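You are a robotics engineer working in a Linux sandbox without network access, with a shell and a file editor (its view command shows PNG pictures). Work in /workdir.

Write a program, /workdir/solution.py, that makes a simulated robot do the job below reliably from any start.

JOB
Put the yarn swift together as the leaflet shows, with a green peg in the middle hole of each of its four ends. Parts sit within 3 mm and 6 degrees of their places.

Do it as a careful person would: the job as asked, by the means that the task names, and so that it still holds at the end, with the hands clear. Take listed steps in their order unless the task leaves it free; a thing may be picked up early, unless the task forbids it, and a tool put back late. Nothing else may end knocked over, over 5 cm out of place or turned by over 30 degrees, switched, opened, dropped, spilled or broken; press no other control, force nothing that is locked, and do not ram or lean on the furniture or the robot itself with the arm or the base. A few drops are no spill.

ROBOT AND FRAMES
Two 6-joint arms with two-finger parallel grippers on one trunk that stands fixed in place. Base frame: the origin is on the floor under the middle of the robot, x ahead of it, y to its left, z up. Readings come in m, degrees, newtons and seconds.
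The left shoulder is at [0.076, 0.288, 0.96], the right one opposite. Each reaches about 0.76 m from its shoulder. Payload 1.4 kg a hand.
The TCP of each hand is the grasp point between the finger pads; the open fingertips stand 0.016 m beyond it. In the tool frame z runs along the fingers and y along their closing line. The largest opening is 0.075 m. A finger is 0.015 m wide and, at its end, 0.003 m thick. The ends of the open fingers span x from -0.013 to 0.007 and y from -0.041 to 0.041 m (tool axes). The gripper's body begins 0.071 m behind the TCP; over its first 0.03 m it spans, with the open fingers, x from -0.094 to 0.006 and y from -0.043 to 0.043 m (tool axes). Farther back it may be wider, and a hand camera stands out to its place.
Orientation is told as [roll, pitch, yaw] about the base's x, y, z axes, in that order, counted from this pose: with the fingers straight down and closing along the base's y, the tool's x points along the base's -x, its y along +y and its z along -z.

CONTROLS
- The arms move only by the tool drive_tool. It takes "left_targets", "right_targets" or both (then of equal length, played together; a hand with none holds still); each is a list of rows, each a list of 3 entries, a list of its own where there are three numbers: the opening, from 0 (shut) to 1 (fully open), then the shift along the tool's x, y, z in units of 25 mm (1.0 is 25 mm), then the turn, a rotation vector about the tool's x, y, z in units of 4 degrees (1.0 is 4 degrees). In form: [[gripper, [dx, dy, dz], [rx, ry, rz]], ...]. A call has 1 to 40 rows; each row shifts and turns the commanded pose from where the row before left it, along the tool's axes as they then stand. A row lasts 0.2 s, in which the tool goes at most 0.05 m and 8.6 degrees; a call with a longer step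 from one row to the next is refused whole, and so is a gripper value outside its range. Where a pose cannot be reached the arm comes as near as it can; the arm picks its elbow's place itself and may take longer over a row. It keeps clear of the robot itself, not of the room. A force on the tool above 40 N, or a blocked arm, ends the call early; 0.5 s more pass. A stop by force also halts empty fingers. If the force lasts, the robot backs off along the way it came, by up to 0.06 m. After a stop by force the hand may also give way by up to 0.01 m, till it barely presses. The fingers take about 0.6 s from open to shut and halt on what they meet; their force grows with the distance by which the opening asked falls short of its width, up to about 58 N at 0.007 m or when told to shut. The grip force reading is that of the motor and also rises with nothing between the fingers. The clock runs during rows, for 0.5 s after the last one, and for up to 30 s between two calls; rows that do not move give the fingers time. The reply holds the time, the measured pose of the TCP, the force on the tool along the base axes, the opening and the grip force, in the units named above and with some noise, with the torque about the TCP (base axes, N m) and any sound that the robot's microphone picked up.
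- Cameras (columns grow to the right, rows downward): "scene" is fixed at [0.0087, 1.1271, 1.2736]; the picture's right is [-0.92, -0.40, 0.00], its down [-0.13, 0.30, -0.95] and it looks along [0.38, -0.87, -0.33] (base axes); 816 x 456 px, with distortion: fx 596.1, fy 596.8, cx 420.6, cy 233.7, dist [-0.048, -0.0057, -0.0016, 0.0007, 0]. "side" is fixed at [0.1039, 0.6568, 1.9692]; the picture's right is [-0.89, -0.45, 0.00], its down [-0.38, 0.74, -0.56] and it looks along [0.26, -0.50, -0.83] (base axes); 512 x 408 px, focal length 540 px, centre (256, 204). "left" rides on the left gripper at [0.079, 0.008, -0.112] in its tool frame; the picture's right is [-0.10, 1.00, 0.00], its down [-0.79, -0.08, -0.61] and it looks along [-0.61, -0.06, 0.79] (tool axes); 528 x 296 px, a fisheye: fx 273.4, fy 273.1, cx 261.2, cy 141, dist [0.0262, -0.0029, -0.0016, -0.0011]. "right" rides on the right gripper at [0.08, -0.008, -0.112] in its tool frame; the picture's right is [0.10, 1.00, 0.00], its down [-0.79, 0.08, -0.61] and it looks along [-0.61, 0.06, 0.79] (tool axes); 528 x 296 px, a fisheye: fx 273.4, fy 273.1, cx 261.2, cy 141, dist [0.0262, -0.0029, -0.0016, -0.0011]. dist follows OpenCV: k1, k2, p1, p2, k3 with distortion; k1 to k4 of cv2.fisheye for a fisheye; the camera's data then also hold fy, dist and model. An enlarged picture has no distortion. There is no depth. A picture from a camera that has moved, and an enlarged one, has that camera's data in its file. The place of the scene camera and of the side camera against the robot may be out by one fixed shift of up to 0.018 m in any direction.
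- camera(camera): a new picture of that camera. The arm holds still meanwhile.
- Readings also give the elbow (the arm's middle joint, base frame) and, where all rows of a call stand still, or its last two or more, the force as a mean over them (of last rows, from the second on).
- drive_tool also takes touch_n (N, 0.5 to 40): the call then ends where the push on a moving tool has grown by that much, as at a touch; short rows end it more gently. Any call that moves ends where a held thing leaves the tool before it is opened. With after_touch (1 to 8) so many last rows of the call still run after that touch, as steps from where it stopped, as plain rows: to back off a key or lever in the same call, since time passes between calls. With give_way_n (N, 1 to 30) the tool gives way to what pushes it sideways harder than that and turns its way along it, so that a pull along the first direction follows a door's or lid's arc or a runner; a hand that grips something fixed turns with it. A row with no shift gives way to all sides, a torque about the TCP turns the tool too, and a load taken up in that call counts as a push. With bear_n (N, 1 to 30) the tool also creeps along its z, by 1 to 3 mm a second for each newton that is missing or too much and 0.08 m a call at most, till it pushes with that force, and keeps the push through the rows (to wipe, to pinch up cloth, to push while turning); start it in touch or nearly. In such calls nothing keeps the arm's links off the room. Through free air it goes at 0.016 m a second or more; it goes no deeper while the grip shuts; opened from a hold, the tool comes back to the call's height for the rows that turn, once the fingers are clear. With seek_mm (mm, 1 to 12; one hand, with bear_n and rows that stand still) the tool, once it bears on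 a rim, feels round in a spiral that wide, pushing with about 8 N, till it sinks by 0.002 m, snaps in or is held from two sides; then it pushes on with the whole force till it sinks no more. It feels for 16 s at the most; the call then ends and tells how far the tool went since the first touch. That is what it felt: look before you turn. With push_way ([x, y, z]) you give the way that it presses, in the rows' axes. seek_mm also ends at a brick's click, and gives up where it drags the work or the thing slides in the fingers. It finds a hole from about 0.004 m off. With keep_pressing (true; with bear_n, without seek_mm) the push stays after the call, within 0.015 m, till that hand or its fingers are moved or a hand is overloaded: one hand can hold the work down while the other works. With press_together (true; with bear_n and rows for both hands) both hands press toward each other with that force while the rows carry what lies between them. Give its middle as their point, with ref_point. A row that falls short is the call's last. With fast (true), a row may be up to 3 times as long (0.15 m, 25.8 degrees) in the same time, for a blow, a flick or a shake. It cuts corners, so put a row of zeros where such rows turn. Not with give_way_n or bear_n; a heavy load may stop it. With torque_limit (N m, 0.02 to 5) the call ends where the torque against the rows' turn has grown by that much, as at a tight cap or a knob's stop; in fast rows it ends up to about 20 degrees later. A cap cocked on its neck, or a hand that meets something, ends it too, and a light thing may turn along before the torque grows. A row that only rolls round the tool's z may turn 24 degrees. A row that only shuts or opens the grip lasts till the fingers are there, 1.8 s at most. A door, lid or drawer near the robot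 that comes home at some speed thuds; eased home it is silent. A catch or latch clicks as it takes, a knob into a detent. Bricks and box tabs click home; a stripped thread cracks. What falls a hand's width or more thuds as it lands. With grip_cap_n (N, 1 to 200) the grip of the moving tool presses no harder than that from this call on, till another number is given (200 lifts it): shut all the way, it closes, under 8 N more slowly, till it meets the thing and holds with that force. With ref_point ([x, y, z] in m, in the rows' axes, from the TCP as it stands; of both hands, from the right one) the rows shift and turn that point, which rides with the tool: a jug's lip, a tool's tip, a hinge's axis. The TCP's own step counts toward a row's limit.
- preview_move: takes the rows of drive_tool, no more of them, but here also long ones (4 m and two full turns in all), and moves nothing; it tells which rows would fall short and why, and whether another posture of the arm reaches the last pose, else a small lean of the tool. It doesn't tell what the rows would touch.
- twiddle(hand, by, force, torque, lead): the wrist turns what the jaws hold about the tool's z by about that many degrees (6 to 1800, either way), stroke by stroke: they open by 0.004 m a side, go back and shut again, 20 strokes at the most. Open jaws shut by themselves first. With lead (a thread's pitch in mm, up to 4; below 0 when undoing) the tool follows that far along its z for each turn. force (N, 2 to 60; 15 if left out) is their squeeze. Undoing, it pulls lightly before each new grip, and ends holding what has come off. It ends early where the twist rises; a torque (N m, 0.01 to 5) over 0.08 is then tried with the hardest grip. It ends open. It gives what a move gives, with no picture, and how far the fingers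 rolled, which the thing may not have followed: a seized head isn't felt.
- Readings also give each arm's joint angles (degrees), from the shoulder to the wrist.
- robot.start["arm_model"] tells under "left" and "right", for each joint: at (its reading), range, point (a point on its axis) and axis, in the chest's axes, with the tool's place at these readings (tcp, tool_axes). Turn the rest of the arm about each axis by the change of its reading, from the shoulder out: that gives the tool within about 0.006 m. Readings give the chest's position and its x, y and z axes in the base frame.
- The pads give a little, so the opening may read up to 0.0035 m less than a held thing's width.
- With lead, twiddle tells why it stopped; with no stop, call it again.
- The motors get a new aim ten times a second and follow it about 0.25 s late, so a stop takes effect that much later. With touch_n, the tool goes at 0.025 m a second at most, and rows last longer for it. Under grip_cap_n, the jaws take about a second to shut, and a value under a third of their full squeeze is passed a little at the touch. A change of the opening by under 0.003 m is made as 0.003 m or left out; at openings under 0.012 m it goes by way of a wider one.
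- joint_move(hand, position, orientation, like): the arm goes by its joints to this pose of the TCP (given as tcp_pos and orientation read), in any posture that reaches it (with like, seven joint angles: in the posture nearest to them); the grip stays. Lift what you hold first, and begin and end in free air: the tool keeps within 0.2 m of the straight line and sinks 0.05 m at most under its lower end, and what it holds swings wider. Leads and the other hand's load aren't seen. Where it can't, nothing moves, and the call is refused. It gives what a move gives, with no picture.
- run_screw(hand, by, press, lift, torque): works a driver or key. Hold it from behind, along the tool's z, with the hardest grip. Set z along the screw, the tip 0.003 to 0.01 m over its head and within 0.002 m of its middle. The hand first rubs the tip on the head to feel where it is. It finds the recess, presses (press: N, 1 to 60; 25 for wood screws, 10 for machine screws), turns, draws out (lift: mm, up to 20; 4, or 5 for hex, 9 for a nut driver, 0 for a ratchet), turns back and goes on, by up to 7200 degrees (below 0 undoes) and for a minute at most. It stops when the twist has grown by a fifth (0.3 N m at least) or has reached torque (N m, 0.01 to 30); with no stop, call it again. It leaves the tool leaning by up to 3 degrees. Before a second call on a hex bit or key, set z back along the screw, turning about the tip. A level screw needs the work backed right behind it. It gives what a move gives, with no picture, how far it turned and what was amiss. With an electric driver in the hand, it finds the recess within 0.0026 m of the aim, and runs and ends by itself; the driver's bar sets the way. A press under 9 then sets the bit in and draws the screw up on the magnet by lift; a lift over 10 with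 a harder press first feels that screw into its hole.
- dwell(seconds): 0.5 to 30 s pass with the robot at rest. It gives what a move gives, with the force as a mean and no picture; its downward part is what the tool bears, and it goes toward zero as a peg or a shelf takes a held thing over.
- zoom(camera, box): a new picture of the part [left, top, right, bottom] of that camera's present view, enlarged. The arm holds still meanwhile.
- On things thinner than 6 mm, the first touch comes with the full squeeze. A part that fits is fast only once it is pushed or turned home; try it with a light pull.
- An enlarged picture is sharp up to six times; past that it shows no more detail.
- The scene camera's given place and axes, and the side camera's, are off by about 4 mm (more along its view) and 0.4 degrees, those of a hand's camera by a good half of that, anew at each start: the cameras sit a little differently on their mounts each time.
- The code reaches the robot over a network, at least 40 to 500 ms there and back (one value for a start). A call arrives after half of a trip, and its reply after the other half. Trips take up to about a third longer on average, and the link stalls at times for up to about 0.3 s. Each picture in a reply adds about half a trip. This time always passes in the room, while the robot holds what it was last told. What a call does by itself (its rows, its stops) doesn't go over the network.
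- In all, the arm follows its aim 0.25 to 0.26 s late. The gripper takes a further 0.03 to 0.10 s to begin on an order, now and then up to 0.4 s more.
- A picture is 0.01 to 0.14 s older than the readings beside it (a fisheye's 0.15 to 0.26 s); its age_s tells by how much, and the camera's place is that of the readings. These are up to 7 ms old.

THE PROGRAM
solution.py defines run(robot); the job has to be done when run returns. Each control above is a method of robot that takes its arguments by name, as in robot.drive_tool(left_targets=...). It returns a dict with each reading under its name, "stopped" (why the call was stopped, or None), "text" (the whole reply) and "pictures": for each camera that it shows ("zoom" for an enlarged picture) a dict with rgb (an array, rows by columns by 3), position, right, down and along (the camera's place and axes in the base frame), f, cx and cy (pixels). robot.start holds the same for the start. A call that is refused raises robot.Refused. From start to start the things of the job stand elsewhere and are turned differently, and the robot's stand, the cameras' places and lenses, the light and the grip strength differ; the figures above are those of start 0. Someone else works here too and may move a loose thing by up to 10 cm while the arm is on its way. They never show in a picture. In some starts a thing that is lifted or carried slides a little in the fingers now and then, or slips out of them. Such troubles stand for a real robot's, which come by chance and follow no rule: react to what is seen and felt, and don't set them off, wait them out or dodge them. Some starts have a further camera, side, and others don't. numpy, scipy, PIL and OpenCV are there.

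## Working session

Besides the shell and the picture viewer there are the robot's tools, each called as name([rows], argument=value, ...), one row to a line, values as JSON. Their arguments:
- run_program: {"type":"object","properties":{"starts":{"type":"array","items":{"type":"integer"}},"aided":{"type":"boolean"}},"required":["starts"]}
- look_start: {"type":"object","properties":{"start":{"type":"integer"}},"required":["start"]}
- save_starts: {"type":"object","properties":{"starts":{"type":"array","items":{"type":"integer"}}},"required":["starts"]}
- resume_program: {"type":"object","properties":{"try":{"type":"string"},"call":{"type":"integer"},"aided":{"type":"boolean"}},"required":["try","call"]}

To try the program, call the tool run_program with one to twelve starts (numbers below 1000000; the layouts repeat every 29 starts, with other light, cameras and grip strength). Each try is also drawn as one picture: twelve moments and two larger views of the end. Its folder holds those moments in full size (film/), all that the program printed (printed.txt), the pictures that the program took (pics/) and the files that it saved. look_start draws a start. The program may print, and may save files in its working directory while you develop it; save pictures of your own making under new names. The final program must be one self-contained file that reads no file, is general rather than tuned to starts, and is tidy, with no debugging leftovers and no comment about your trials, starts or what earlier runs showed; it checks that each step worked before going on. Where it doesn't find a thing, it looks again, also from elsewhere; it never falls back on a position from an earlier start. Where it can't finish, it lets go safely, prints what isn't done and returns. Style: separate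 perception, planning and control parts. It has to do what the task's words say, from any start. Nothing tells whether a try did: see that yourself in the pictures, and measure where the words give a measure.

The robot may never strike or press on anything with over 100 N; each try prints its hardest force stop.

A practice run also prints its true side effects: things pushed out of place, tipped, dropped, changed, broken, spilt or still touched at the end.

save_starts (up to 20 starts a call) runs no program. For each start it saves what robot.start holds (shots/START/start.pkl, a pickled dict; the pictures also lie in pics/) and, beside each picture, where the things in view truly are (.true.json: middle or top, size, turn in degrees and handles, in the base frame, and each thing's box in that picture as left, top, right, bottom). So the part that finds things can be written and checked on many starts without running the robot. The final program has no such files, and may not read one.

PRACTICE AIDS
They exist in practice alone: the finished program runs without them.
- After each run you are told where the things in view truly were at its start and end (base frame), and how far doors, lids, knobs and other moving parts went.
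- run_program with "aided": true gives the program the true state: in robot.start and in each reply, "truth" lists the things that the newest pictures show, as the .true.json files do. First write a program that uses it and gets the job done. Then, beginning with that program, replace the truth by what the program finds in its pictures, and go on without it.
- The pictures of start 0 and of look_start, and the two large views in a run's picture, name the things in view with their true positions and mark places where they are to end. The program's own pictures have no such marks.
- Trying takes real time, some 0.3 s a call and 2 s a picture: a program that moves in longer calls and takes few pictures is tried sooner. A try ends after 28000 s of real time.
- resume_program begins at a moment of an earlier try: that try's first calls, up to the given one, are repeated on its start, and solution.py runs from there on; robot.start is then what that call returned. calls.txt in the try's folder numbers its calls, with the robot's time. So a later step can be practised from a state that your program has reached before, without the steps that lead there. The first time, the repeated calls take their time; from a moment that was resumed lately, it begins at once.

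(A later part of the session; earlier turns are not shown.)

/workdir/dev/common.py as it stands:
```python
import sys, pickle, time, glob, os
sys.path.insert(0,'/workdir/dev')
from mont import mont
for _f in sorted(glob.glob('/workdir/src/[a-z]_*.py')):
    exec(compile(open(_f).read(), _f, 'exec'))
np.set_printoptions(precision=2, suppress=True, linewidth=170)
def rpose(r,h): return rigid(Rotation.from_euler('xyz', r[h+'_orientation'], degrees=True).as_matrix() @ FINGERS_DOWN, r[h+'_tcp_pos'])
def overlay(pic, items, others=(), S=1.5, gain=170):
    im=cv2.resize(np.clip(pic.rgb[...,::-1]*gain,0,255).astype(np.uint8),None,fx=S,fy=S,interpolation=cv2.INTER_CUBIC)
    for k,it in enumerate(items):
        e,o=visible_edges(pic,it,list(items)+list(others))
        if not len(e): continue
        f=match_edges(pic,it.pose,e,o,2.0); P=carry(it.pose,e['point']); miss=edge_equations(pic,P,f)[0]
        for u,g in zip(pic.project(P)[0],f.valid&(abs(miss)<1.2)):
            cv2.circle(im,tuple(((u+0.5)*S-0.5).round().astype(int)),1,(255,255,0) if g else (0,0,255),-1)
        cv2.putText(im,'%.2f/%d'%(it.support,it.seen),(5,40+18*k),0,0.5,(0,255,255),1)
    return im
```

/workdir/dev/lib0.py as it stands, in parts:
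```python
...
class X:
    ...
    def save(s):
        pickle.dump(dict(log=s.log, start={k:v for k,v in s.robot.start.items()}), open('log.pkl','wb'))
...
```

View /workdir/dev/m1.png

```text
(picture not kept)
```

```bash
cd /workdir && cat src/c_planning.py
```

```text
# ======================================================================================
# Planning
# ======================================================================================

SIDES = {"left": 1, "right": -1}
PEG_HOLE = HOLE_OFFSETS[1]
DISC_SEAT = (BAR_HEIGHT + DISC_HEIGHT) / 2
ARM_SEAT = BAR_HEIGHT + DISC_HEIGHT
CLASH = 100.0           # the cost from which on a plan may touch something on its way
FITTING_ROOM = 10.0     # the margin that an arm needs to move finely
SHIFTING_COST = 15.0    # what it takes to be worth moving the base before building on it


@dataclass
class Grip:
    """A way to hold a part."""
    tool: np.ndarray    # the tool's pose in the part's frame
    width: float
    opening: float      # of the fingers on the way to the part and away from it
    depth: float        # how far the fingertips reach down past the part's top
    spins: tuple        # the turns about its axis that leave the part the same
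    cost: float
    fine: bool = True   # whether the part can be fitted in this grip, and not only be shifted


@dataclass
class Transfer:
    """How one hand takes a part, turned by spin about its axis, and sets it down again."""
    arm: ArmModel
    grip: Grip
    spin: float
    seat_spin: float
    cost: float


@dataclass
class Drag:
    """How one hand draws a part over the table with its shut fingertips."""
    arm: ArmModel
    tool: np.ndarray    # the tool's pose, from the part's place along the room's axes
    way: np.ndarray


def on_fingertips(tool):
    """The tool's pose, shifted so that the lowest corner of the fingertips is at the origin."""
    z, rear, front, _ = FINGER_SECTIONS[0]
    return shift(*-min(carry(tool, [(rear, 0, z), (front, 0, z)]), key=lambda corner: corner[2])) @ tool


def grip_at(x, tip_height, tilt):
    """The tool pose whose lowest fingertip corner is at this height."""
    return shift(x, 0, tip_height + on_fingertips(pointing(tilt))[2, 3]) @ pointing(tilt)


def grips_for(shape):
    """The grips that suit a part."""
    around = tuple(range(0, 360, 15))
    if shape is DISC:
        return [Grip(grip_at(-0.012 * np.sin(np.radians(tilt)) - 0.002, -0.0035, tilt), 2 * DISC_RADIUS, 0.066,
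                     0.01, around, (tilt / 12)**2, fine=tilt < 30) for tilt in (5, 15, 22, 28, 35, 42, 47)]
    if shape is SEATED_PEG:
        return [Grip(grip_at(0.0, PEG_LENGTH - depth, tilt), 2 * PEG_RADIUS, 0.04, depth, around,
                     ((tilt - 15) / 10)**2 + 100 * (0.05 - depth))
                for tilt in (10, 20, 28, 35, 42) for depth in (0.05, 0.03)]
    if shape is PEG:    # lying; fingers that lean toward the tenon can stand it up
        return [Grip(inverse(LYING) @ grip_at(x, -0.0055, tilt), 2 * PEG_RADIUS, 0.036, 0.014,
                     tuple(range(0, 360, 10)), abs(tilt + 32) / 10, fine=tilt < -20 and x > 0.06)
                for x in (0.065, 0.025) for tilt in (-32, -25, -10, 5, 20, 28, 35, 42)]
    return [Grip(grip_at(-offset, -0.0045, tilt), BAR_WIDTH, 0.052, 0.014, (0, 180),
                 ((tilt - 15) / 9)**2 + 700 * (offset - 0.048))
            for tilt in (5, 15, 25, 35) for offset in (0.048, 0.065)]


def reach_cost(margin, room=0.0):
    return np.where(margin > 2, np.maximum(38 - margin, 0)**2 / 30 + CLASH * (margin < room), np.inf)


def crowding_cost(tool, opening, things):
    """The cost of having the hand close to things; beyond CLASH if it would touch them."""
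    fingers, body = (carry(tool, points) for points in gripper_points(opening))
    boards, others = ([item for item in things if (item.shape is BOARD) == flat] for flat in (True, False))
    floor = min(min(points[:, 2].min() - TABLE, nearest_gap(points, boards)) for points in (fingers, body))
    gap = min(nearest_gap(fingers, others), nearest_gap(body, others) - 0.005, 10 * floor)
    return 2000 * max(0.0, 0.012 - gap) if gap > 0 else CLASH - 5000 * gap


def crossing_cost(side, tool):
    """The cost of reaching over toward the other arm where that one rests; beyond CLASH if they would meet."""
    other = next(other for other in SIDES if other != side)
    across = SIDES[other] * tool[1, 3]
    if across < 0.1:
        return 0.0
    gap = balls_gap(arm_balls(side, np.array([tool, raised(tool, 0.1)])), arm_balls(other, rest_pose(other)[None]))
    return 100 * (across - 0.1) + CLASH * (gap < 0.02)


def spin_costs(arm, poses, grip):
    """For each spin, what it costs the arm to have the tool at a part in all these poses; and the first tool pose."""
    tools = np.array([[pose @ turn("z", spin) @ grip.tool for spin in grip.spins] for pose in poses])
    costs = reach_cost(np.minimum(arm.margin(tools), arm.margin(raised(tools, 0.05))).min(axis=0), FITTING_ROOM)
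    costs = costs + 0.02 * abs(arm.read_joints(tools[0])[0][:, 5])
    costs[tools[0, :, 2, 3] - abs(tools[0, :, 2, 1]) * grip.opening < TABLE] = np.inf
    return costs, tools[0]


def best_spin(arm, poses, grip, things):
    """The cheapest way to have the tool at a part in the first pose, and go on to the others: cost and spin."""
    costs, tools = spin_costs(arm, poses, grip)
    best = (np.inf, 0.0)
    for k in np.argsort(costs):
        if costs[k] < best[0]:
            cost = costs[k] + crowding_cost(tools[k], grip.opening, things) + crossing_cost(arm.side, tools[k])
            best = min(best, (cost, grip.spins[k]))
    return best


def ways_to_take(arms, item, things, fitting=True):
    """The beginnings of transfers: for each hand and grip, the easiest way to take the item."""
    takes = []
    for arm, grip in itertools.product(arms, [grip for grip in grips_for(item.shape) if grip.fine or not fitting]):
        cost, spin = best_spin(arm, [item.pose], grip, things)
        takes.append(Transfer(arm, grip, spin, spin, cost + grip.cost))
    return takes


def plan_transfer(takes, seats, things, fitting=True):
    """The easiest way to end one of these transfers at the first seat and go on to the others, or None."""
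    best, limit = None, 2 * CLASH
    for take in takes:
        if take.cost < limit and (take.grip.fine or not fitting):
            cost, spin = best_spin(take.arm, seats, take.grip, things)
            if take.cost + cost < limit:
                best = replace(take, seat_spin=spin, cost=take.cost + cost)
                limit = best.cost
    return best


def stances(arm, seat, grip, things, heights):
    """The easy ways to have the tool at a seated peg: cost, spin, and the room the arm takes at these heights."""
    return [(cost + crowding_cost(tool, grip.opening, things), spin,
             arm_balls(arm.side, np.array([raised(tool, height) for height in heights])))
            for spin, cost, tool in zip(grip.spins, *spin_costs(arm, [seat], grip)) if cost < CLASH]


def jolting_cost(tool, hub, things):
    """The cost of shutting the fingers on a seated peg along its arm.

    The arm can turn to meet fingers that shut across it; along it, they can only jolt the whole swift.
    """
    loose = sum(item.shape is SEATED_PEG and item.place[2] > hub[2] + ARM_SEAT for item in things)
    along = unit(tool[:2, 3] - hub[:2]) @ tool[:2, 1]
    return 30 * loose * max(0.0, along**2 - 0.25)


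def plan_steadied(arms, takes, seat, handle, hub, things):
    """The easiest way to end one of these transfers at a seat while the other hand holds the handle, a seated peg.

    Returns the transfer, whose cost includes that of the hold, and the hold; or None.
    """
    best, limit = None, CLASH
    for worker, helper in itertools.permutations(arms):
        puts = [(replace(take, seat_spin=spin, cost=take.cost + cost), balls)
                for take in takes if take.arm is worker and take.grip.fine and take.cost < CLASH
                for cost, spin, balls in stances(worker, seat, take.grip, things, (0.0, 0.06, 0.12))]
        holds = [(Transfer(helper, grip, spin, spin, 0.5 * (cost + grip.cost)
                           + jolting_cost(handle.pose @ turn("z", spin) @ grip.tool, hub, things)), balls)
                 for grip in grips_for(SEATED_PEG) if puts
                 for cost, spin, balls in stances(helper, handle.pose, grip, things, (0.0, 0.09))]
        for (put, its_balls), (hold, other_balls) in itertools.product(puts, holds):
            if put.cost + hold.cost < limit:
                gap = balls_gap(its_balls, other_balls)
                cost = put.cost + hold.cost + 1000 * max(0.0, 0.04 - gap)
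                if gap > 0.012 and cost < limit:
                    best, limit = (replace(put, cost=cost), hold), cost
    return best


def plan_pegs(arms, scene, pegs, seats):
    """The order in which these pegs best go to the seats, of which the first and the last two share an arm.

    The first two pegs go into different arms, so that each can be held while its arm gets the other one;
    the first is also held while the second goes in.
    """
    @functools.cache
    def cost(seat, filled):
        peg, seated = scene.things[pegs[len(filled)]], {k: Item(SEATED_PEG, seats[k]) for k in filled}
        handle = seated.pop(seat ^ 1 if seat ^ 1 in filled else min(filled, default=None), None)
        things = scene.besides(*pegs[:len(filled) + 1]) + list(seated.values())
        takes = ways_to_take(arms, peg, things)
        if handle:
            plans = plan_steadied(arms, takes, seats[seat], handle, scene.swift[:3, 3], things)
            return plans[0].cost if plans else 3 * CLASH
        transfer = plan_transfer(takes, [seats[seat]], things)
        return transfer.cost if transfer else 3 * CLASH

    return min((order for order in itertools.permutations(range(4)) if order[0] ^ 1 != order[1]),
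               key=lambda order: sum(cost(seat, frozenset(order[:k])) for k, seat in enumerate(order)))


def table_points(scene, inset, step):
    """Points that are surely well on the table: those within the span of the two boards."""
    rim = np.concatenate([carry(board.pose, board.shape.edges["point"]) for board in scene.boards()])
    span = cv2.convexHull(rim[:, :2].astype(np.float32))
    return [(x, y) for x in np.arange(0.3, 0.66, step) for y in np.arange(-0.27, 0.28, step)
            if cv2.pointPolygonTest(span, (x, y), True) > inset]


def plan_relay(arms, scene, name, takes, seats):
    """A place from which the part can be taken for fitting, and the transfer that gets it there; or None."""
    item, things = scene.things[name], scene.besides(name)
    points = item.shape.edges["point"][::3]
    middle = shift(*np.mean(item.shape.bounds(), axis=0))
    attitude = (LYING if item.shape.colour == GREEN else np.eye(4)) @ inverse(middle)
    yaws, rest = range(0, 360, 360 if item.shape is DISC else 45), TABLE - carry(attitude, points)[:, 2].min()
    places = [level(x, y, rest, yaw) @ attitude for x, y in table_points(scene, 0.05, 0.04) for yaw in yaws]
    places = [place for place in places
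              if nearest_gap(carry(place, points) * (1, 1, 0) + (TABLE + 0.003) * UP, things) > 0.02]
    if item.shape is PEG and lean_of(item.pose) > 86:
        pivot = (item.pose @ middle)[:3, 3]
        places += [swayed(pivot, np.radians([0, 0, 0, 0, 0, yaw])) @ item.pose for yaw in yaws[1:]]
    onward = [plan_transfer(ways_to_take(arms, replace(item, pose=place), things), seats, things) for place in places]
    best = (2 * CLASH, None)
    for cost, k in sorted((plan.cost, k) for k, plan in enumerate(onward) if plan and plan.cost < CLASH):
        transfer = cost < best[0] and plan_transfer(takes, [places[k]], things, fitting=False)
        if transfer and cost + transfer.cost < best[0]:
            best = cost + transfer.cost, (places[k], transfer)
    return best[1]


def plan_drag(arms, scene, name):
    """How to draw a flat part nearer to an arm, best with a corner of the fingertips in its bore; or None."""
    item, things = scene.things[name], scene.besides(name)
    arm = min(arms, key=lambda arm: np.linalg.norm(item.place - ARM_ROOT[arm.side]))
    away = (item.place - ARM_ROOT[arm.side]) * (1, 1, 0)
    bearing = np.degrees(np.arctan2(away[1], away[0]))
    rim = carry(raised(item.pose, 0.002), item.shape.edges["point"][::3])
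    ways = []
    for aside in (0, 20, -20, 40, -40, 60, -60):
        steps = -np.arange(0.005, 0.13, 0.005)[:, None] * turn("z", bearing + aside)[:3, 0]
        ways += list(itertools.takewhile(lambda way: nearest_gap(rim + way, things) > 0.002, steps))[2:][::-3]

    def cost(tool, way):
        tools = [shift(*item.place + share * way) @ tool for share in (0, 1)]
        return sum(reach_cost(arm.margin(raised(pose, 0.02)), FITTING_ROOM) + crowding_cost(pose, 0.0, things)
                   for pose in tools)

    attitudes = [on_fingertips(pointing(tilt) @ turn("z", spin))
                 for tilt in range(40, 70, 4) for spin in (-75, -60, -45, 45, 60, 75)]
    ways.sort(key=lambda way: np.linalg.norm(away + way) + 0.1 * np.linalg.norm(way))
    for lead, way in itertools.product((0.0, 0.012), ways):
        touch = shift(*lead * unit(way)) @ level(0, 0, rim[:, 2].max() - 0.002 - item.place[2], bearing)
        tool = min((touch @ attitude for attitude in attitudes), key=lambda tool: cost(tool, way))
        if cost(tool, way) < CLASH:
            return Drag(arm, tool, way)
    return None


def footprint():
    """Points around the crossed feet."""
    bar = np.array([(x, y * BAR_WIDTH, 0) for x in np.linspace(-0.5, 0.5, 13) * FOOT_LENGTH for y in (-0.5, 0.5)])
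    return np.r_[bar, carry(turn("z", 90), bar)]


def site_costs(sites, bar_arm, peg_arm, boards, loose):
    """What it would cost to build the swift with its base at each of these poses."""
    def cheapest(arm, seats, shape, spins):
        margins = [(arm.margin(raised(seats @ turn("z", spin) @ grip.tool, 0.04)), grip.cost)
                   for grip in grips_for(shape) for spin in spins]
        return np.min([np.minimum(reach_cost(margin), CLASH - margin) + cost for margin, cost in margins], axis=0)

    costs = sum(2 * cheapest(bar_arm, sites @ level(0, 0, ARM_SEAT, yaw), FOOT, (0, 180)) for yaw in (0, 90))
    for yaw in range(0, 360, 90):
        holes = (sites @ turn("z", yaw) @ shift(PEG_HOLE, 0, ARM_SEAT + BAR_HEIGHT / 2))[:, :3, 3]
        away = holes - ARM_ROOT[peg_arm.side]
        seats = np.tile(np.eye(4), (len(sites), 1, 1))
        seats[:, :3, 3] = holes
        seats[:, :3, :3] = Rotation.from_rotvec(np.outer(np.arctan2(away[:, 1], away[:, 0]), UP)).as_matrix()
        costs = costs + cheapest(peg_arm, seats, SEATED_PEG, (0,))
    feet = (footprint() @ sites[:, :3, :3].transpose(0, 2, 1) + sites[:, None, :3, 3]).reshape(-1, 3)
    gaps = [np.ones(len(feet))]
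    for item in boards + loose:
        feet[:, 2] = item.place[2] - 0.002 * (item.shape is BOARD)
        gaps.append(item.shape.distance(carry(inverse(item.pose), feet)) - 0.02 * (item.shape is DISC))
    gap = np.min(gaps, axis=0).reshape(len(sites), -1).min(axis=1)
    return costs + np.where(gap > 0.012, 1000 * np.maximum(0.03 - gap, 0), np.inf)


def plan_site(arms, scene):
    """Where to bring the base, between the boards, so that it suits both arms; None if it may stay."""
    base, boards = scene.things["base"], scene.boards()
    loose = [item for item in scene.besides("base", *BOARDS) if not item.held]
    bar_arm, peg_arm = sorted(arms, key=lambda arm: -SIDES[arm.side] * scene.things["lower arm"].place[1])
    sites = np.array([level(x, y, TABLE + BAR_HEIGHT / 2, yaw) for yaw in range(0, 180, 15)
                      for x, y in table_points(scene, carry(turn("z", yaw), footprint())[:, 0].max() - 0.005, 0.015)])
    costs = site_costs(np.r_[base.pose[None], sites], bar_arm, peg_arm, boards, loose)
    outside = np.linalg.norm(sites[:, :3, 3] - base.place, axis=1).min() > 0.02
    best, takes = (costs[0] + CLASH * outside, None), ways_to_take(arms, base, scene.besides("base"))
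    for k in np.argsort(costs[1:])[:40]:
        if costs[k + 1] + SHIFTING_COST < best[0]:
            transfer = plan_transfer(takes, [sites[k]], scene.besides("base"))
            if transfer:
                best = min(best, (costs[k + 1] + SHIFTING_COST + 0.2 * transfer.cost, k), key=lambda pair: pair[0])
    return None if best[1] is None else sites[best[1]]


def rest_pose(side):
    return level(0.24, 0.34 * SIDES[side], TABLE + 0.28) @ pointing(10)


def overview(arm, point, swing=0.0):
    """A tool pose from which the hand's camera has the surroundings of the point in clear view."""
    away = np.subtract(point[:2], ARM_ROOT[arm.side][:2])
    target = level(*point[:2], TABLE + 0.04, np.degrees(np.arctan2(away[1], away[0])) + swing)
    poses = np.array([target @ pointing(tilt) @ turn("y", -sight) @ shift(z=-distance) @ turn("y", sight)
                      @ shift(*-CAMERA_PLACE) for distance in (0.45, 0.4, 0.35) for sight in (17, 11)
                      for tilt in (25, 20, 30, 15, 10, 38)])
    poses = poses[poses[:, 2, 3] > TABLE + 0.19]
    return poses[np.argmax(np.minimum(arm.margin(poses), 11))]


def blend(side, start, end, shares):
    """Poses on the straight line between two, turning as the joints would."""
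    first, last = joints_of(side, np.array([start, end]))[0]
    poses = [forward(side, first + share * (last - first)) for share in shares]
    return [rigid(pose[:3, :3], start[:3, 3] + share * (end - start)[:3, 3]) for pose, share in zip(poses, shares)]


def plan_route(arm, start, goal, opening, load, things):
    """Waypoints to the goal: straight if the way is free, else as little higher as needed."""
    points = np.concatenate([*gripper_points(opening), load])

    def gap(poses):
        return nearest_gap(np.concatenate([carry(pose, points) for pose in poses]), things)

    needed = min(0.018, 0.9 * gap([start]), 0.9 * gap([goal]))
    for lift in np.arange(0.0, 0.2, 0.02):
        height = min(start[2, 3], goal[2, 3]) + lift
        first, last = (raised(pose, max(0.0, height - pose[2, 3])) for pose in (start, goal))
        if gap(blend(arm.side, first, last, np.linspace(0, 1, 25))) >= needed:
            break
    return [first, last, goal]
```

View /workdir/runs/067_start219/pics/076_zoom.png

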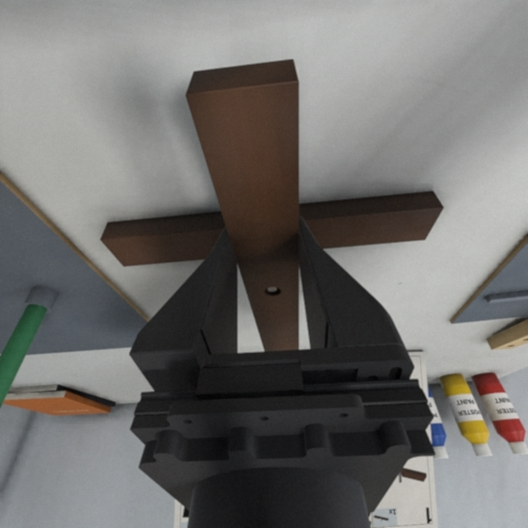

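```bash
cd /workdir/dev && timeout 300 python3 relook.py s219 74:fit 76:fit 78:fit 104:fit 2>&1 | tail -12; grep -n "def gripper_points" -A22 ../src/a_geometry.py; grep -n "^BOARD\|^BOARDS\|BOARD_" ../src/*.py | head -20
```

```text
74 ['disc'] 7 0.85/113 | 0.81/113 | 0.85/113 | 0.87/113 | 0.87/113 | 0.87/113
Traceback (most recent call last):
  File "/workdir/dev/relook.py", line 36, in <module>
    p,items,others,(q,res)=fits[int(a.split(':')[1])]; im=overlay(q,res,others,S=1)
                                ~~~^^^^^^^^^^^^^^^^^
ValueError: invalid literal for int() with base 10: 'fit'
249:def gripper_points(opening):
250-    """Points on the fingers, and on the palm, wrist and camera, in the tool frame."""
251-    z, rear, front, thick = np.array(FINGER_SECTIONS[::-1]).T
252-    fingers = [(x, sign * (opening / 2 + y), height)
253-               for height in np.arange(0.016, -0.07, -0.006) for sign in (-1, 1)
254-               for x in np.linspace(np.interp(height, z, rear), np.interp(height, z, front), 5)
255-               for y in (0, np.interp(height, z, thick))]
256-    palm = itertools.product(np.linspace(-0.094, 0.006, 7), np.linspace(-0.048, 0.048, 7),
257-                             np.linspace(-0.27, -0.064, 10))
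258-    camera = itertools.product(np.linspace(0.02, 0.096, 6), (-0.022, 0, 0.022), (-0.128, -0.112, -0.096))
259-    return np.array(fingers), np.array(list(palm) + list(camera))
260-
261-
262-# ======================================================================================
263-# The parts
264-# ======================================================================================
265-
266-TABLE = 0.74
267-BAR_WIDTH, BAR_HEIGHT, NOTCH_WIDTH, NOTCH_BEVEL = 0.034, 0.018, 0.0346, 0.0015
268-FOOT_LENGTH, ARM_LENGTH = 0.24, 0.32
269-BORE_RADIUS, HOLE_RADIUS, HOLE_OFFSETS = 0.0053, 0.005, (0.07, 0.105, 0.14)
270-PIN_RADIUS, PIN_TOP, PIN_BEVEL = 0.005, 0.051, 0.002
271-DISC_RADIUS, DISC_HEIGHT, DISC_BEVEL = 0.024, 0.012, 0.001
../src/a_geometry.py:273:BOARD_SIZE, RAIL_TOP, SOCKET_TOP = (0.33, 0.25, 0.006), 0.014, 0.024
../src/a_geometry.py:420:    x, y = BOARD_SIZE[0] / 2, BOARD_SIZE[1] / 2
../src/a_geometry.py:424:    return Shape(SLATE, np.concatenate(edges), [(np.array([-x, -y, -BOARD_SIZE[2]]), np.array([x, y, -0.001]))])
../src/a_geometry.py:434:SOCKET = Shape(SLATE, SEATED_PEG.edges, cylinders=[(0.01, BOARD_SIZE[2] - SOCKET_TOP, 0.0, SLATE)])
../src/b_perception.py:422:                for pose in spot_slabs(picture, like, *BOARD_SIZE[:2], TABLE + BOARD_SIZE[2], count=3)]
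../src/b_perception.py:439:BOARDS = ("one board", "other board")
../src/b_perception.py:489:            rest, lean = TABLE + BOARD_SIZE[2], 0.4
../src/b_perception.py:491:            rest, lean = TABLE + on_board * BOARD_SIZE[2] + DISC_HEIGHT / 2, 0.3
```

View /workdir/dev/m1.png

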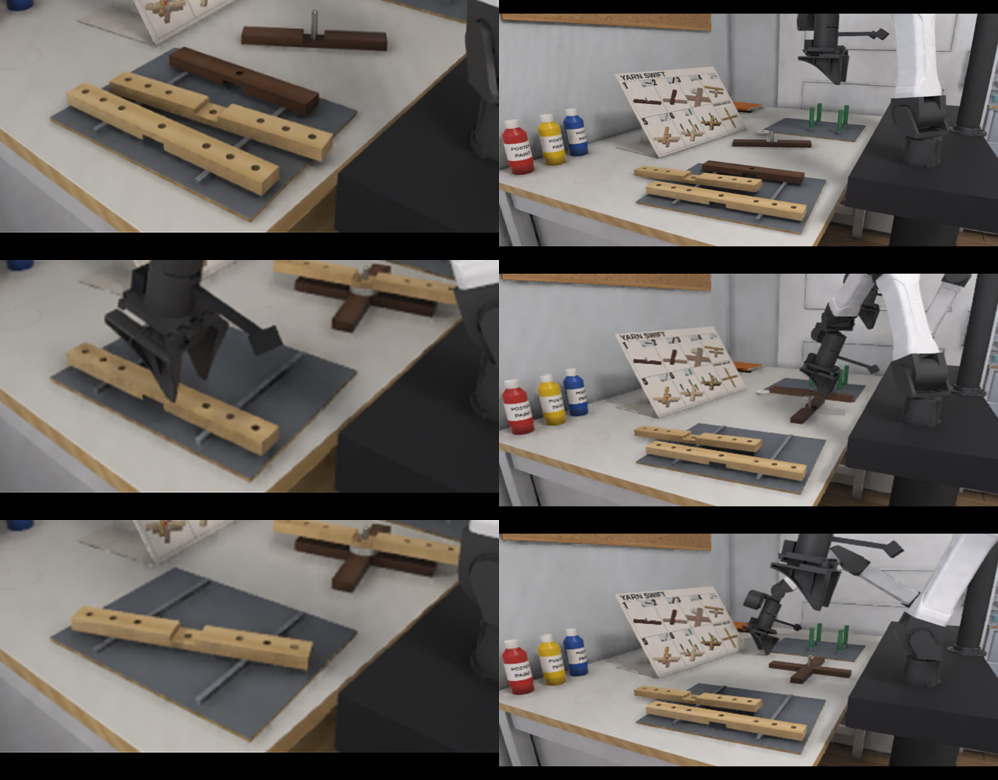

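```bash
cd /workdir/dev && timeout 300 python3 relook.py s219 74 76 78 104 2>&1 | tail -12; sed -n 405,440p ../src/a_geometry.py; sed -n 436,520p ../src/b_perception.py
```

```text
74 ['disc'] 7 0.85/113 | 0.81/113 | 0.85/113 | 0.87/113 | 0.87/113 | 0.87/113
76 ['disc'] 7 0.61/113 | 0.60/113 | 0.61/113 | 0.78/113 | 0.77/113 | 0.78/113
78 ['disc'] 7 0.39/113 | 0.42/113 | 0.42/113 | 0.61/113 | 0.53/113 | 0.61/113
104 ['disc'] 7 0.44/113 | 0.44/113 | 0.44/113 | 0.35/113 | 0.34/113 | 0.35/113
    """A peg along z; the origin is the middle of its shoulder, with the tenon below."""
    b, tip, top = 0.001, 0.0015, SHADED if tenon else GREEN     # a peg in the hand has its top in the shade
    edges = [round_edge((0, 0, PEG_LENGTH), PEG_RADIUS - b, (0, 1), (1, 1), top),
             round_edge((0, 0, PEG_LENGTH - b), PEG_RADIUS, (1, 1), (1, 0), top),
             round_edge((0, 0, 0), PEG_RADIUS, (0, -1), (1, 0), GREEN)]
    cylinders = [(PEG_RADIUS, 0.0, PEG_LENGTH - b, GREEN)]
    if tenon:
        edges += [round_edge((0, 0, tip - TENON_LENGTH), TENON_RADIUS, (1, -1), (1, 0), WOOD),
                  round_edge((0, 0, -TENON_LENGTH), TENON_RADIUS - tip, (0, -1), (1, -1), WOOD)]
        cylinders.append((TENON_RADIUS, tip - TENON_LENGTH, 0.0, WOOD))
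    return Shape(GREEN, np.concatenate(edges), cylinders=cylinders)


def board_shape():
    """The slate-coloured top of a parts board; the origin is its middle."""
    x, y = BOARD_SIZE[0] / 2, BOARD_SIZE[1] / 2
    ring = np.array([(x, y, 0), (-x, y, 0), (-x, -y, 0), (x, -y, 0)])
    edges = [straight_edge(a, b, UP, unit(0.1 * unit(a + b) - UP), SLATE, spacing=0.005)
             for a, b in zip(ring, np.roll(ring, -1, axis=0))]
    return Shape(SLATE, np.concatenate(edges), [(np.array([-x, -y, -BOARD_SIZE[2]]), np.array([x, y, -0.001]))])


BASE = bar_shape(FOOT_LENGTH, DARK, True, pin=True)
FOOT = bar_shape(FOOT_LENGTH, DARK, False)
LOWER_ARM = bar_shape(ARM_LENGTH, WOOD, True, HOLE_OFFSETS)
UPPER_ARM_BAR = bar_shape(ARM_LENGTH, WOOD, False, HOLE_OFFSETS)
DISC, BOARD = disc_shape(), board_shape()
PEG, SEATED_PEG = peg_shape(tenon=True), peg_shape(tenon=False)
LYING = turn("y", 90)   # lays a peg on its side, with its top toward +x
SOCKET = Shape(SLATE, SEATED_PEG.edges, cylinders=[(0.01, BOARD_SIZE[2] - SOCKET_TOP, 0.0, SLATE)])
HAND = Shape(SLATE, SEATED_PEG.edges, [np.array(box) for box in (
    PALM, ((0.0, -0.022, -0.128), (0.096, 0.022, -0.096)), ((-0.04, -0.02, -0.064), (0.006, 0.02, 0.016)))])
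PEGS_SWEEP = Shape(GREEN, SEATED_PEG.edges, cylinders=[(HOLE_OFFSETS[1] + PEG_RADIUS, 0.0, PEG_LENGTH, GREEN)])




PEGS = ("first peg", "second peg", "third peg", "fourth peg")
BOARDS = ("one board", "other board")
FEET, ARMS = ("base", "cross foot"), ("lower arm", "upper arm")
STAND = (*FEET, "disc")
SHAPES = {**dict.fromkeys(BOARDS, BOARD), "base": BASE, "cross foot": FOOT, "lower arm": LOWER_ARM,
          "upper arm": UPPER_ARM_BAR, **dict.fromkeys(PEGS, SEATED_PEG), "disc": DISC}
TWINS = {BASE: FOOT, FOOT: BASE, LOWER_ARM: UPPER_ARM_BAR, UPPER_ARM_BAR: LOWER_ARM}


class Scene:
    """Where the things were last seen."""

    def __init__(self):
        self.things = {}
        self.lost = {}      # where things were last known to be before they went missing
        self.built = {}     # the parts of the swift so far, each with its place on the base
        self.swift = None   # the base's pose, as all the parts on its pin tell it
        self.spin = 0.0     # how far the arms have turned on the pin
        self.sockets = []   # those that pegs were taken from
        self.other_hand = []    # the hand that is not at work, while it is near the swift

    def besides(self, *names):
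        return [item for name, item in self.things.items() if name not in names] + self.sockets + self.other_hand

    def boards(self):
        return [self.things[name] for name in BOARDS if name in self.things]

    def obstacles(self, *names):
        """The things but these, and the room that the seated pegs would sweep if the arms turned."""
        pegs = [self.place_of(name) for name in PEGS if name in self.built]
        sweep = [Item(PEGS_SWEEP, level(*self.swift[:2, 3], pose[2, 3])) for pose in pegs[:1]]
        return self.besides(*names) + sweep

    def place_of(self, name):
        return self.swift @ turn("z", 0.0 if name in STAND else self.spin) @ self.built[name]

    def slopes(self):
        """For each arm on the pin, the way in which it rises and how steeply."""
        axes = {name: self.things[name].pose[:3, 0] for name in ARMS if name in self.built}
        return {name: axis * axis[2] for name, axis in axes.items()}

    def expected(self, name):
        """The thing as remembered; set exactly level if it seems to rest as it should."""
        item = self.things[name]
        if item.held:
            return item
        if item.shape is PEG:
            return Item(PEG, item.pose, spread((2, 5), 5, (4, 2), 0.01))
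        x, y, z = item.place
        on_board = nearest_gap([(x, y, TABLE + 0.003)], self.boards()) < 0
        if item.shape is BOARD:
            rest, lean = TABLE + BOARD_SIZE[2], 0.4
        elif item.shape is DISC:
            rest, lean = TABLE + on_board * BOARD_SIZE[2] + DISC_HEIGHT / 2, 0.3
        elif item.shape.boxes:
            rest, lean = TABLE + on_board * RAIL_TOP + BAR_HEIGHT / 2, 0.1
        else:
            rest, lean = TABLE + SOCKET_TOP, 1.2
        yaw = 3 if item.shape.boxes else 0.01
        if name in self.built:
            rocks = name not in STAND and "upper arm" in self.built
            return Item(item.shape, self.place_of(name), spread(3, 0.4, max(lean, 1.0 * rocks), yaw))
        if lean_of(item.pose) < 2.5 and z < rest + 0.004 + 0.01 * item.remoteness:
            return Item(item.shape, level(x, y, rest, yaw_of(item.pose)), spread(5, 0.4, lean, yaw))
        return Item(item.shape, item.pose, spread(5, 3, (1, 2) if item.shape.boxes else 3, yaw))

    def update(self, items, unsure=()):
        """Remembers the items; hidden parts of the swift follow those that were seen."""
        self.things.update(items)
        on_pin = {name: items[name] for name in self.built if name in items and name not in (*PEGS, *unsure)}
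        if not on_pin:
            return

        def turned(names):
            turns = [wrap(yaw_of(on_pin[name].pose) - yaw_of(self.place_of(name)), 180)
                     for name in names if name in on_pin]
            return np.mean(turns) if turns else 0.0

        weights = [item.pose[:2, :2] @ np.linalg.inv(item.doubt)[:2, :2] @ item.pose[:2, :2].T
                   for item in on_pin.values()]
        centre = np.linalg.solve(sum(weights), sum(w @ item.place[:2] for w, item in zip(weights, on_pin.values())))
        self.swift = level(*centre, self.swift[2, 3], yaw_of(self.swift) + turned(FEET))
        self.spin += turned(ARMS)
```

View /workdir/dev/m1.png

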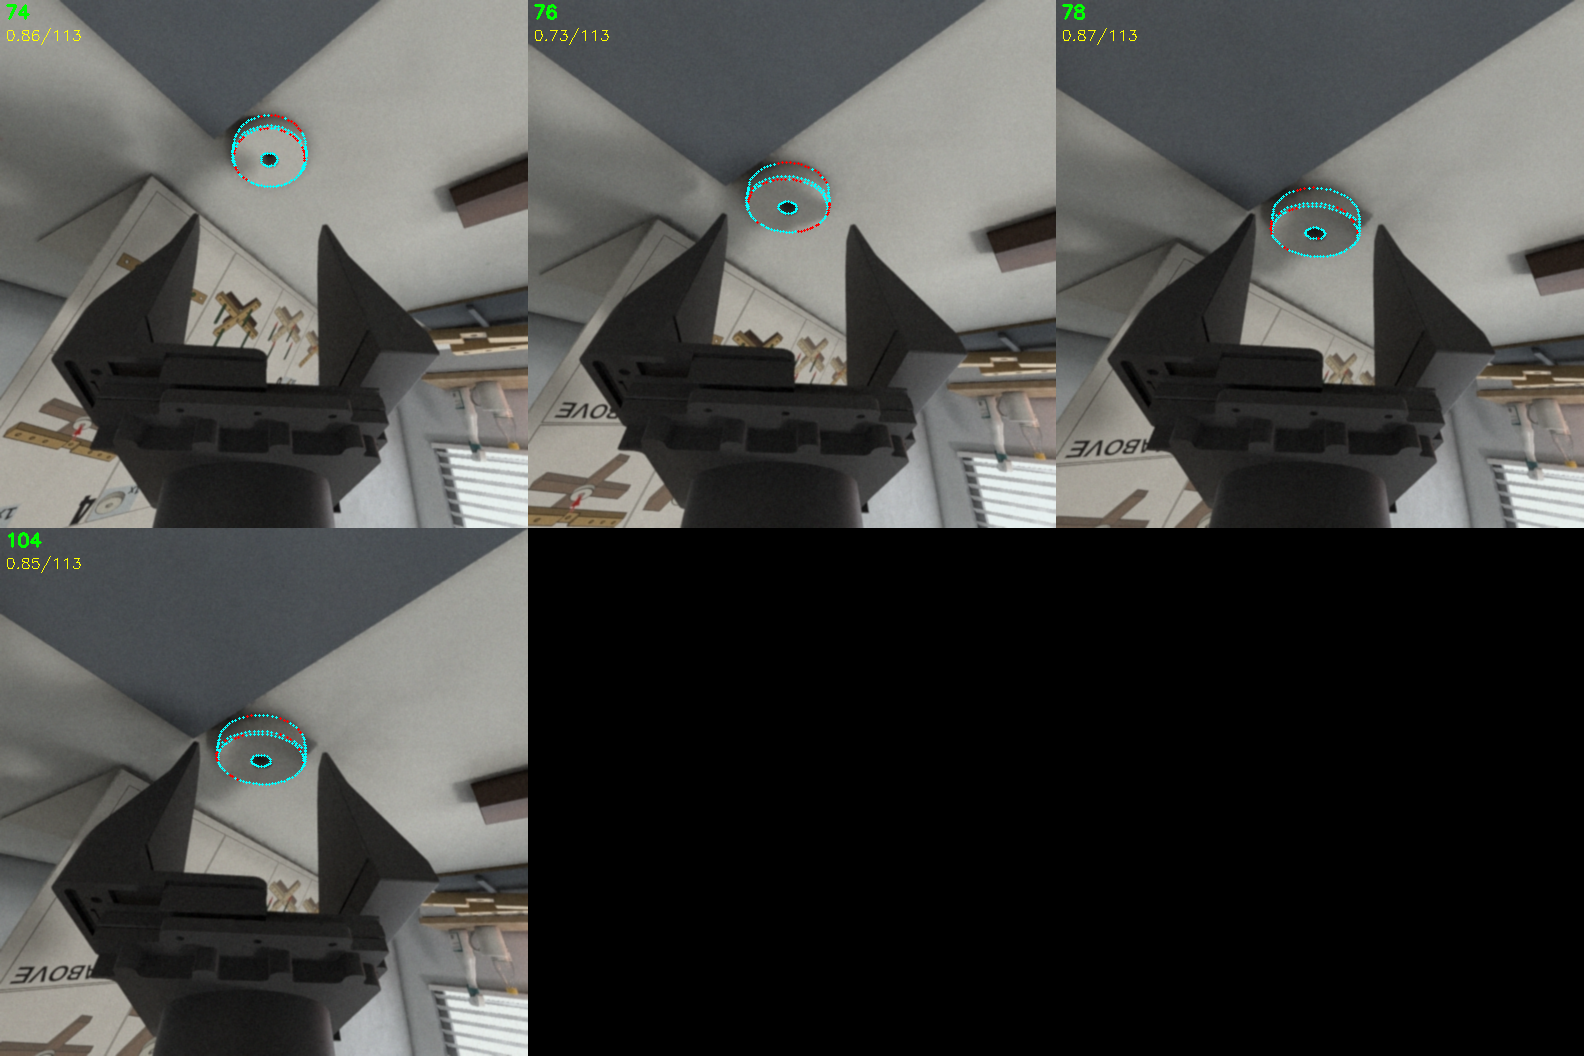

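```bash
cd /workdir/dev && sed -n 1,45p relook.py; python3 - <<'E'
from PIL import Image
import glob
f=sorted(glob.glob('../runs/067_start219/film/*'))
ims=[Image.open(x) for x in f[5:9]]
out=Image.new('RGB',(1400,1000))
for i,im in enumerate(ims):
    out.paste(im.crop((260,60,540,260)).resize((700,500),Image.LANCZOS),(700*(i%2),500*(i//2)))
out.save('m2.png')
E
```

```text
"""relook.py RUN call[:fit] ... : repeats these looks with the present source from the recorded state; overlays them"""
from common import *
def folder_of(a): return a if os.path.isdir(a) else sorted(glob.glob(f'/workdir/runs/*_start{a}'))[-1]
class Run:
    def __init__(s,folder):
        s.folder=folder; D=pickle.load(open(folder+'/rec.pkl','rb')); s.start,s.calls,s.looks=D['start'],D['calls'],D['looks']
        files=sorted(glob.glob(folder+'/pics/*_zoom.png'),key=lambda f:int(os.path.basename(f).split('_')[0]))
        s.files=dict(zip([n+1 for n,c in enumerate(s.calls) if c[0]=='zoom'][::-1],files[::-1]))
    def zoom(s,**k):
        r=dict(s.calls[s.n-1][2]); r['pictures']={'zoom':dict(r['pictures']['zoom'],rgb=cv2.imread(s.files[s.n])[...,::-1])}; return r
    def builder(s,n):
        import io,zlib
        s.n=n
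        class U(pickle.Unpickler):
            def persistent_load(u,k): return s if k=='robot' else globals()[k]
        b,a,k,step=U(io.BytesIO(zlib.decompress(s.looks[n]))).load()
        vars(b.scene).setdefault('other_hand',getattr(b.scene,'helper',[]))
        return b,dict(args=a,kw=k,step=step)
    def look(s,n,**over):
        """(builder, seen, fits, picture)"""
        b,L=s.builder(n); G=fit.__globals__; inner=G['fit']; fits=[]; pics=[]
        def spy(picture,items,others=()):
            r=inner(picture,items,others); fits.append((picture,items,others,r)); return r
        G['fit']=spy; take=b.hand.picture; b.hand.picture=lambda *a:(pics.append(take(*a)),pics[0])[1]
        try: seen=b.look(*L['args'],**{**L['kw'],**over})
        finally: G['fit']=inner
        return b,seen,fits,pics[0].moved(b.hand.pose@inverse(pics[0].tool))
    def truth(s,n): return s.calls[n-1][2].get('truth') or []
if __name__=='__main__':
    ims=[]; R=None
    for a in sys.argv[1:]:
        if a.startswith('s') or a.startswith('runs'): R=Run(folder_of(a[1:] if a[0]=='s' else a)); continue
        n=int(a.split(':')[0]); b,seen,fits,q=R.look(n)
        print(n,sorted(seen),len(fits),' | '.join(' '.join('%.2f/%d'%(i.support,i.seen) for i in f[3][1]) for f in fits[-6:]))
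        if ':' in a:
            p,items,others,(q,res)=fits[int(a.split(':')[1])]; im=overlay(q,res,others,S=1)
        else: im=overlay(q,[b.scene.things[k] for k in seen],[v for k,v in b.scene.things.items() if k not in seen and v.shape is not BOARD],S=1)
        cv2.putText(im,a,(5,18),0,0.6,(0,255,0),2); ims.append(im)
    mont(ims,'/workdir/dev/m1.png',min(3,len(ims)))
```

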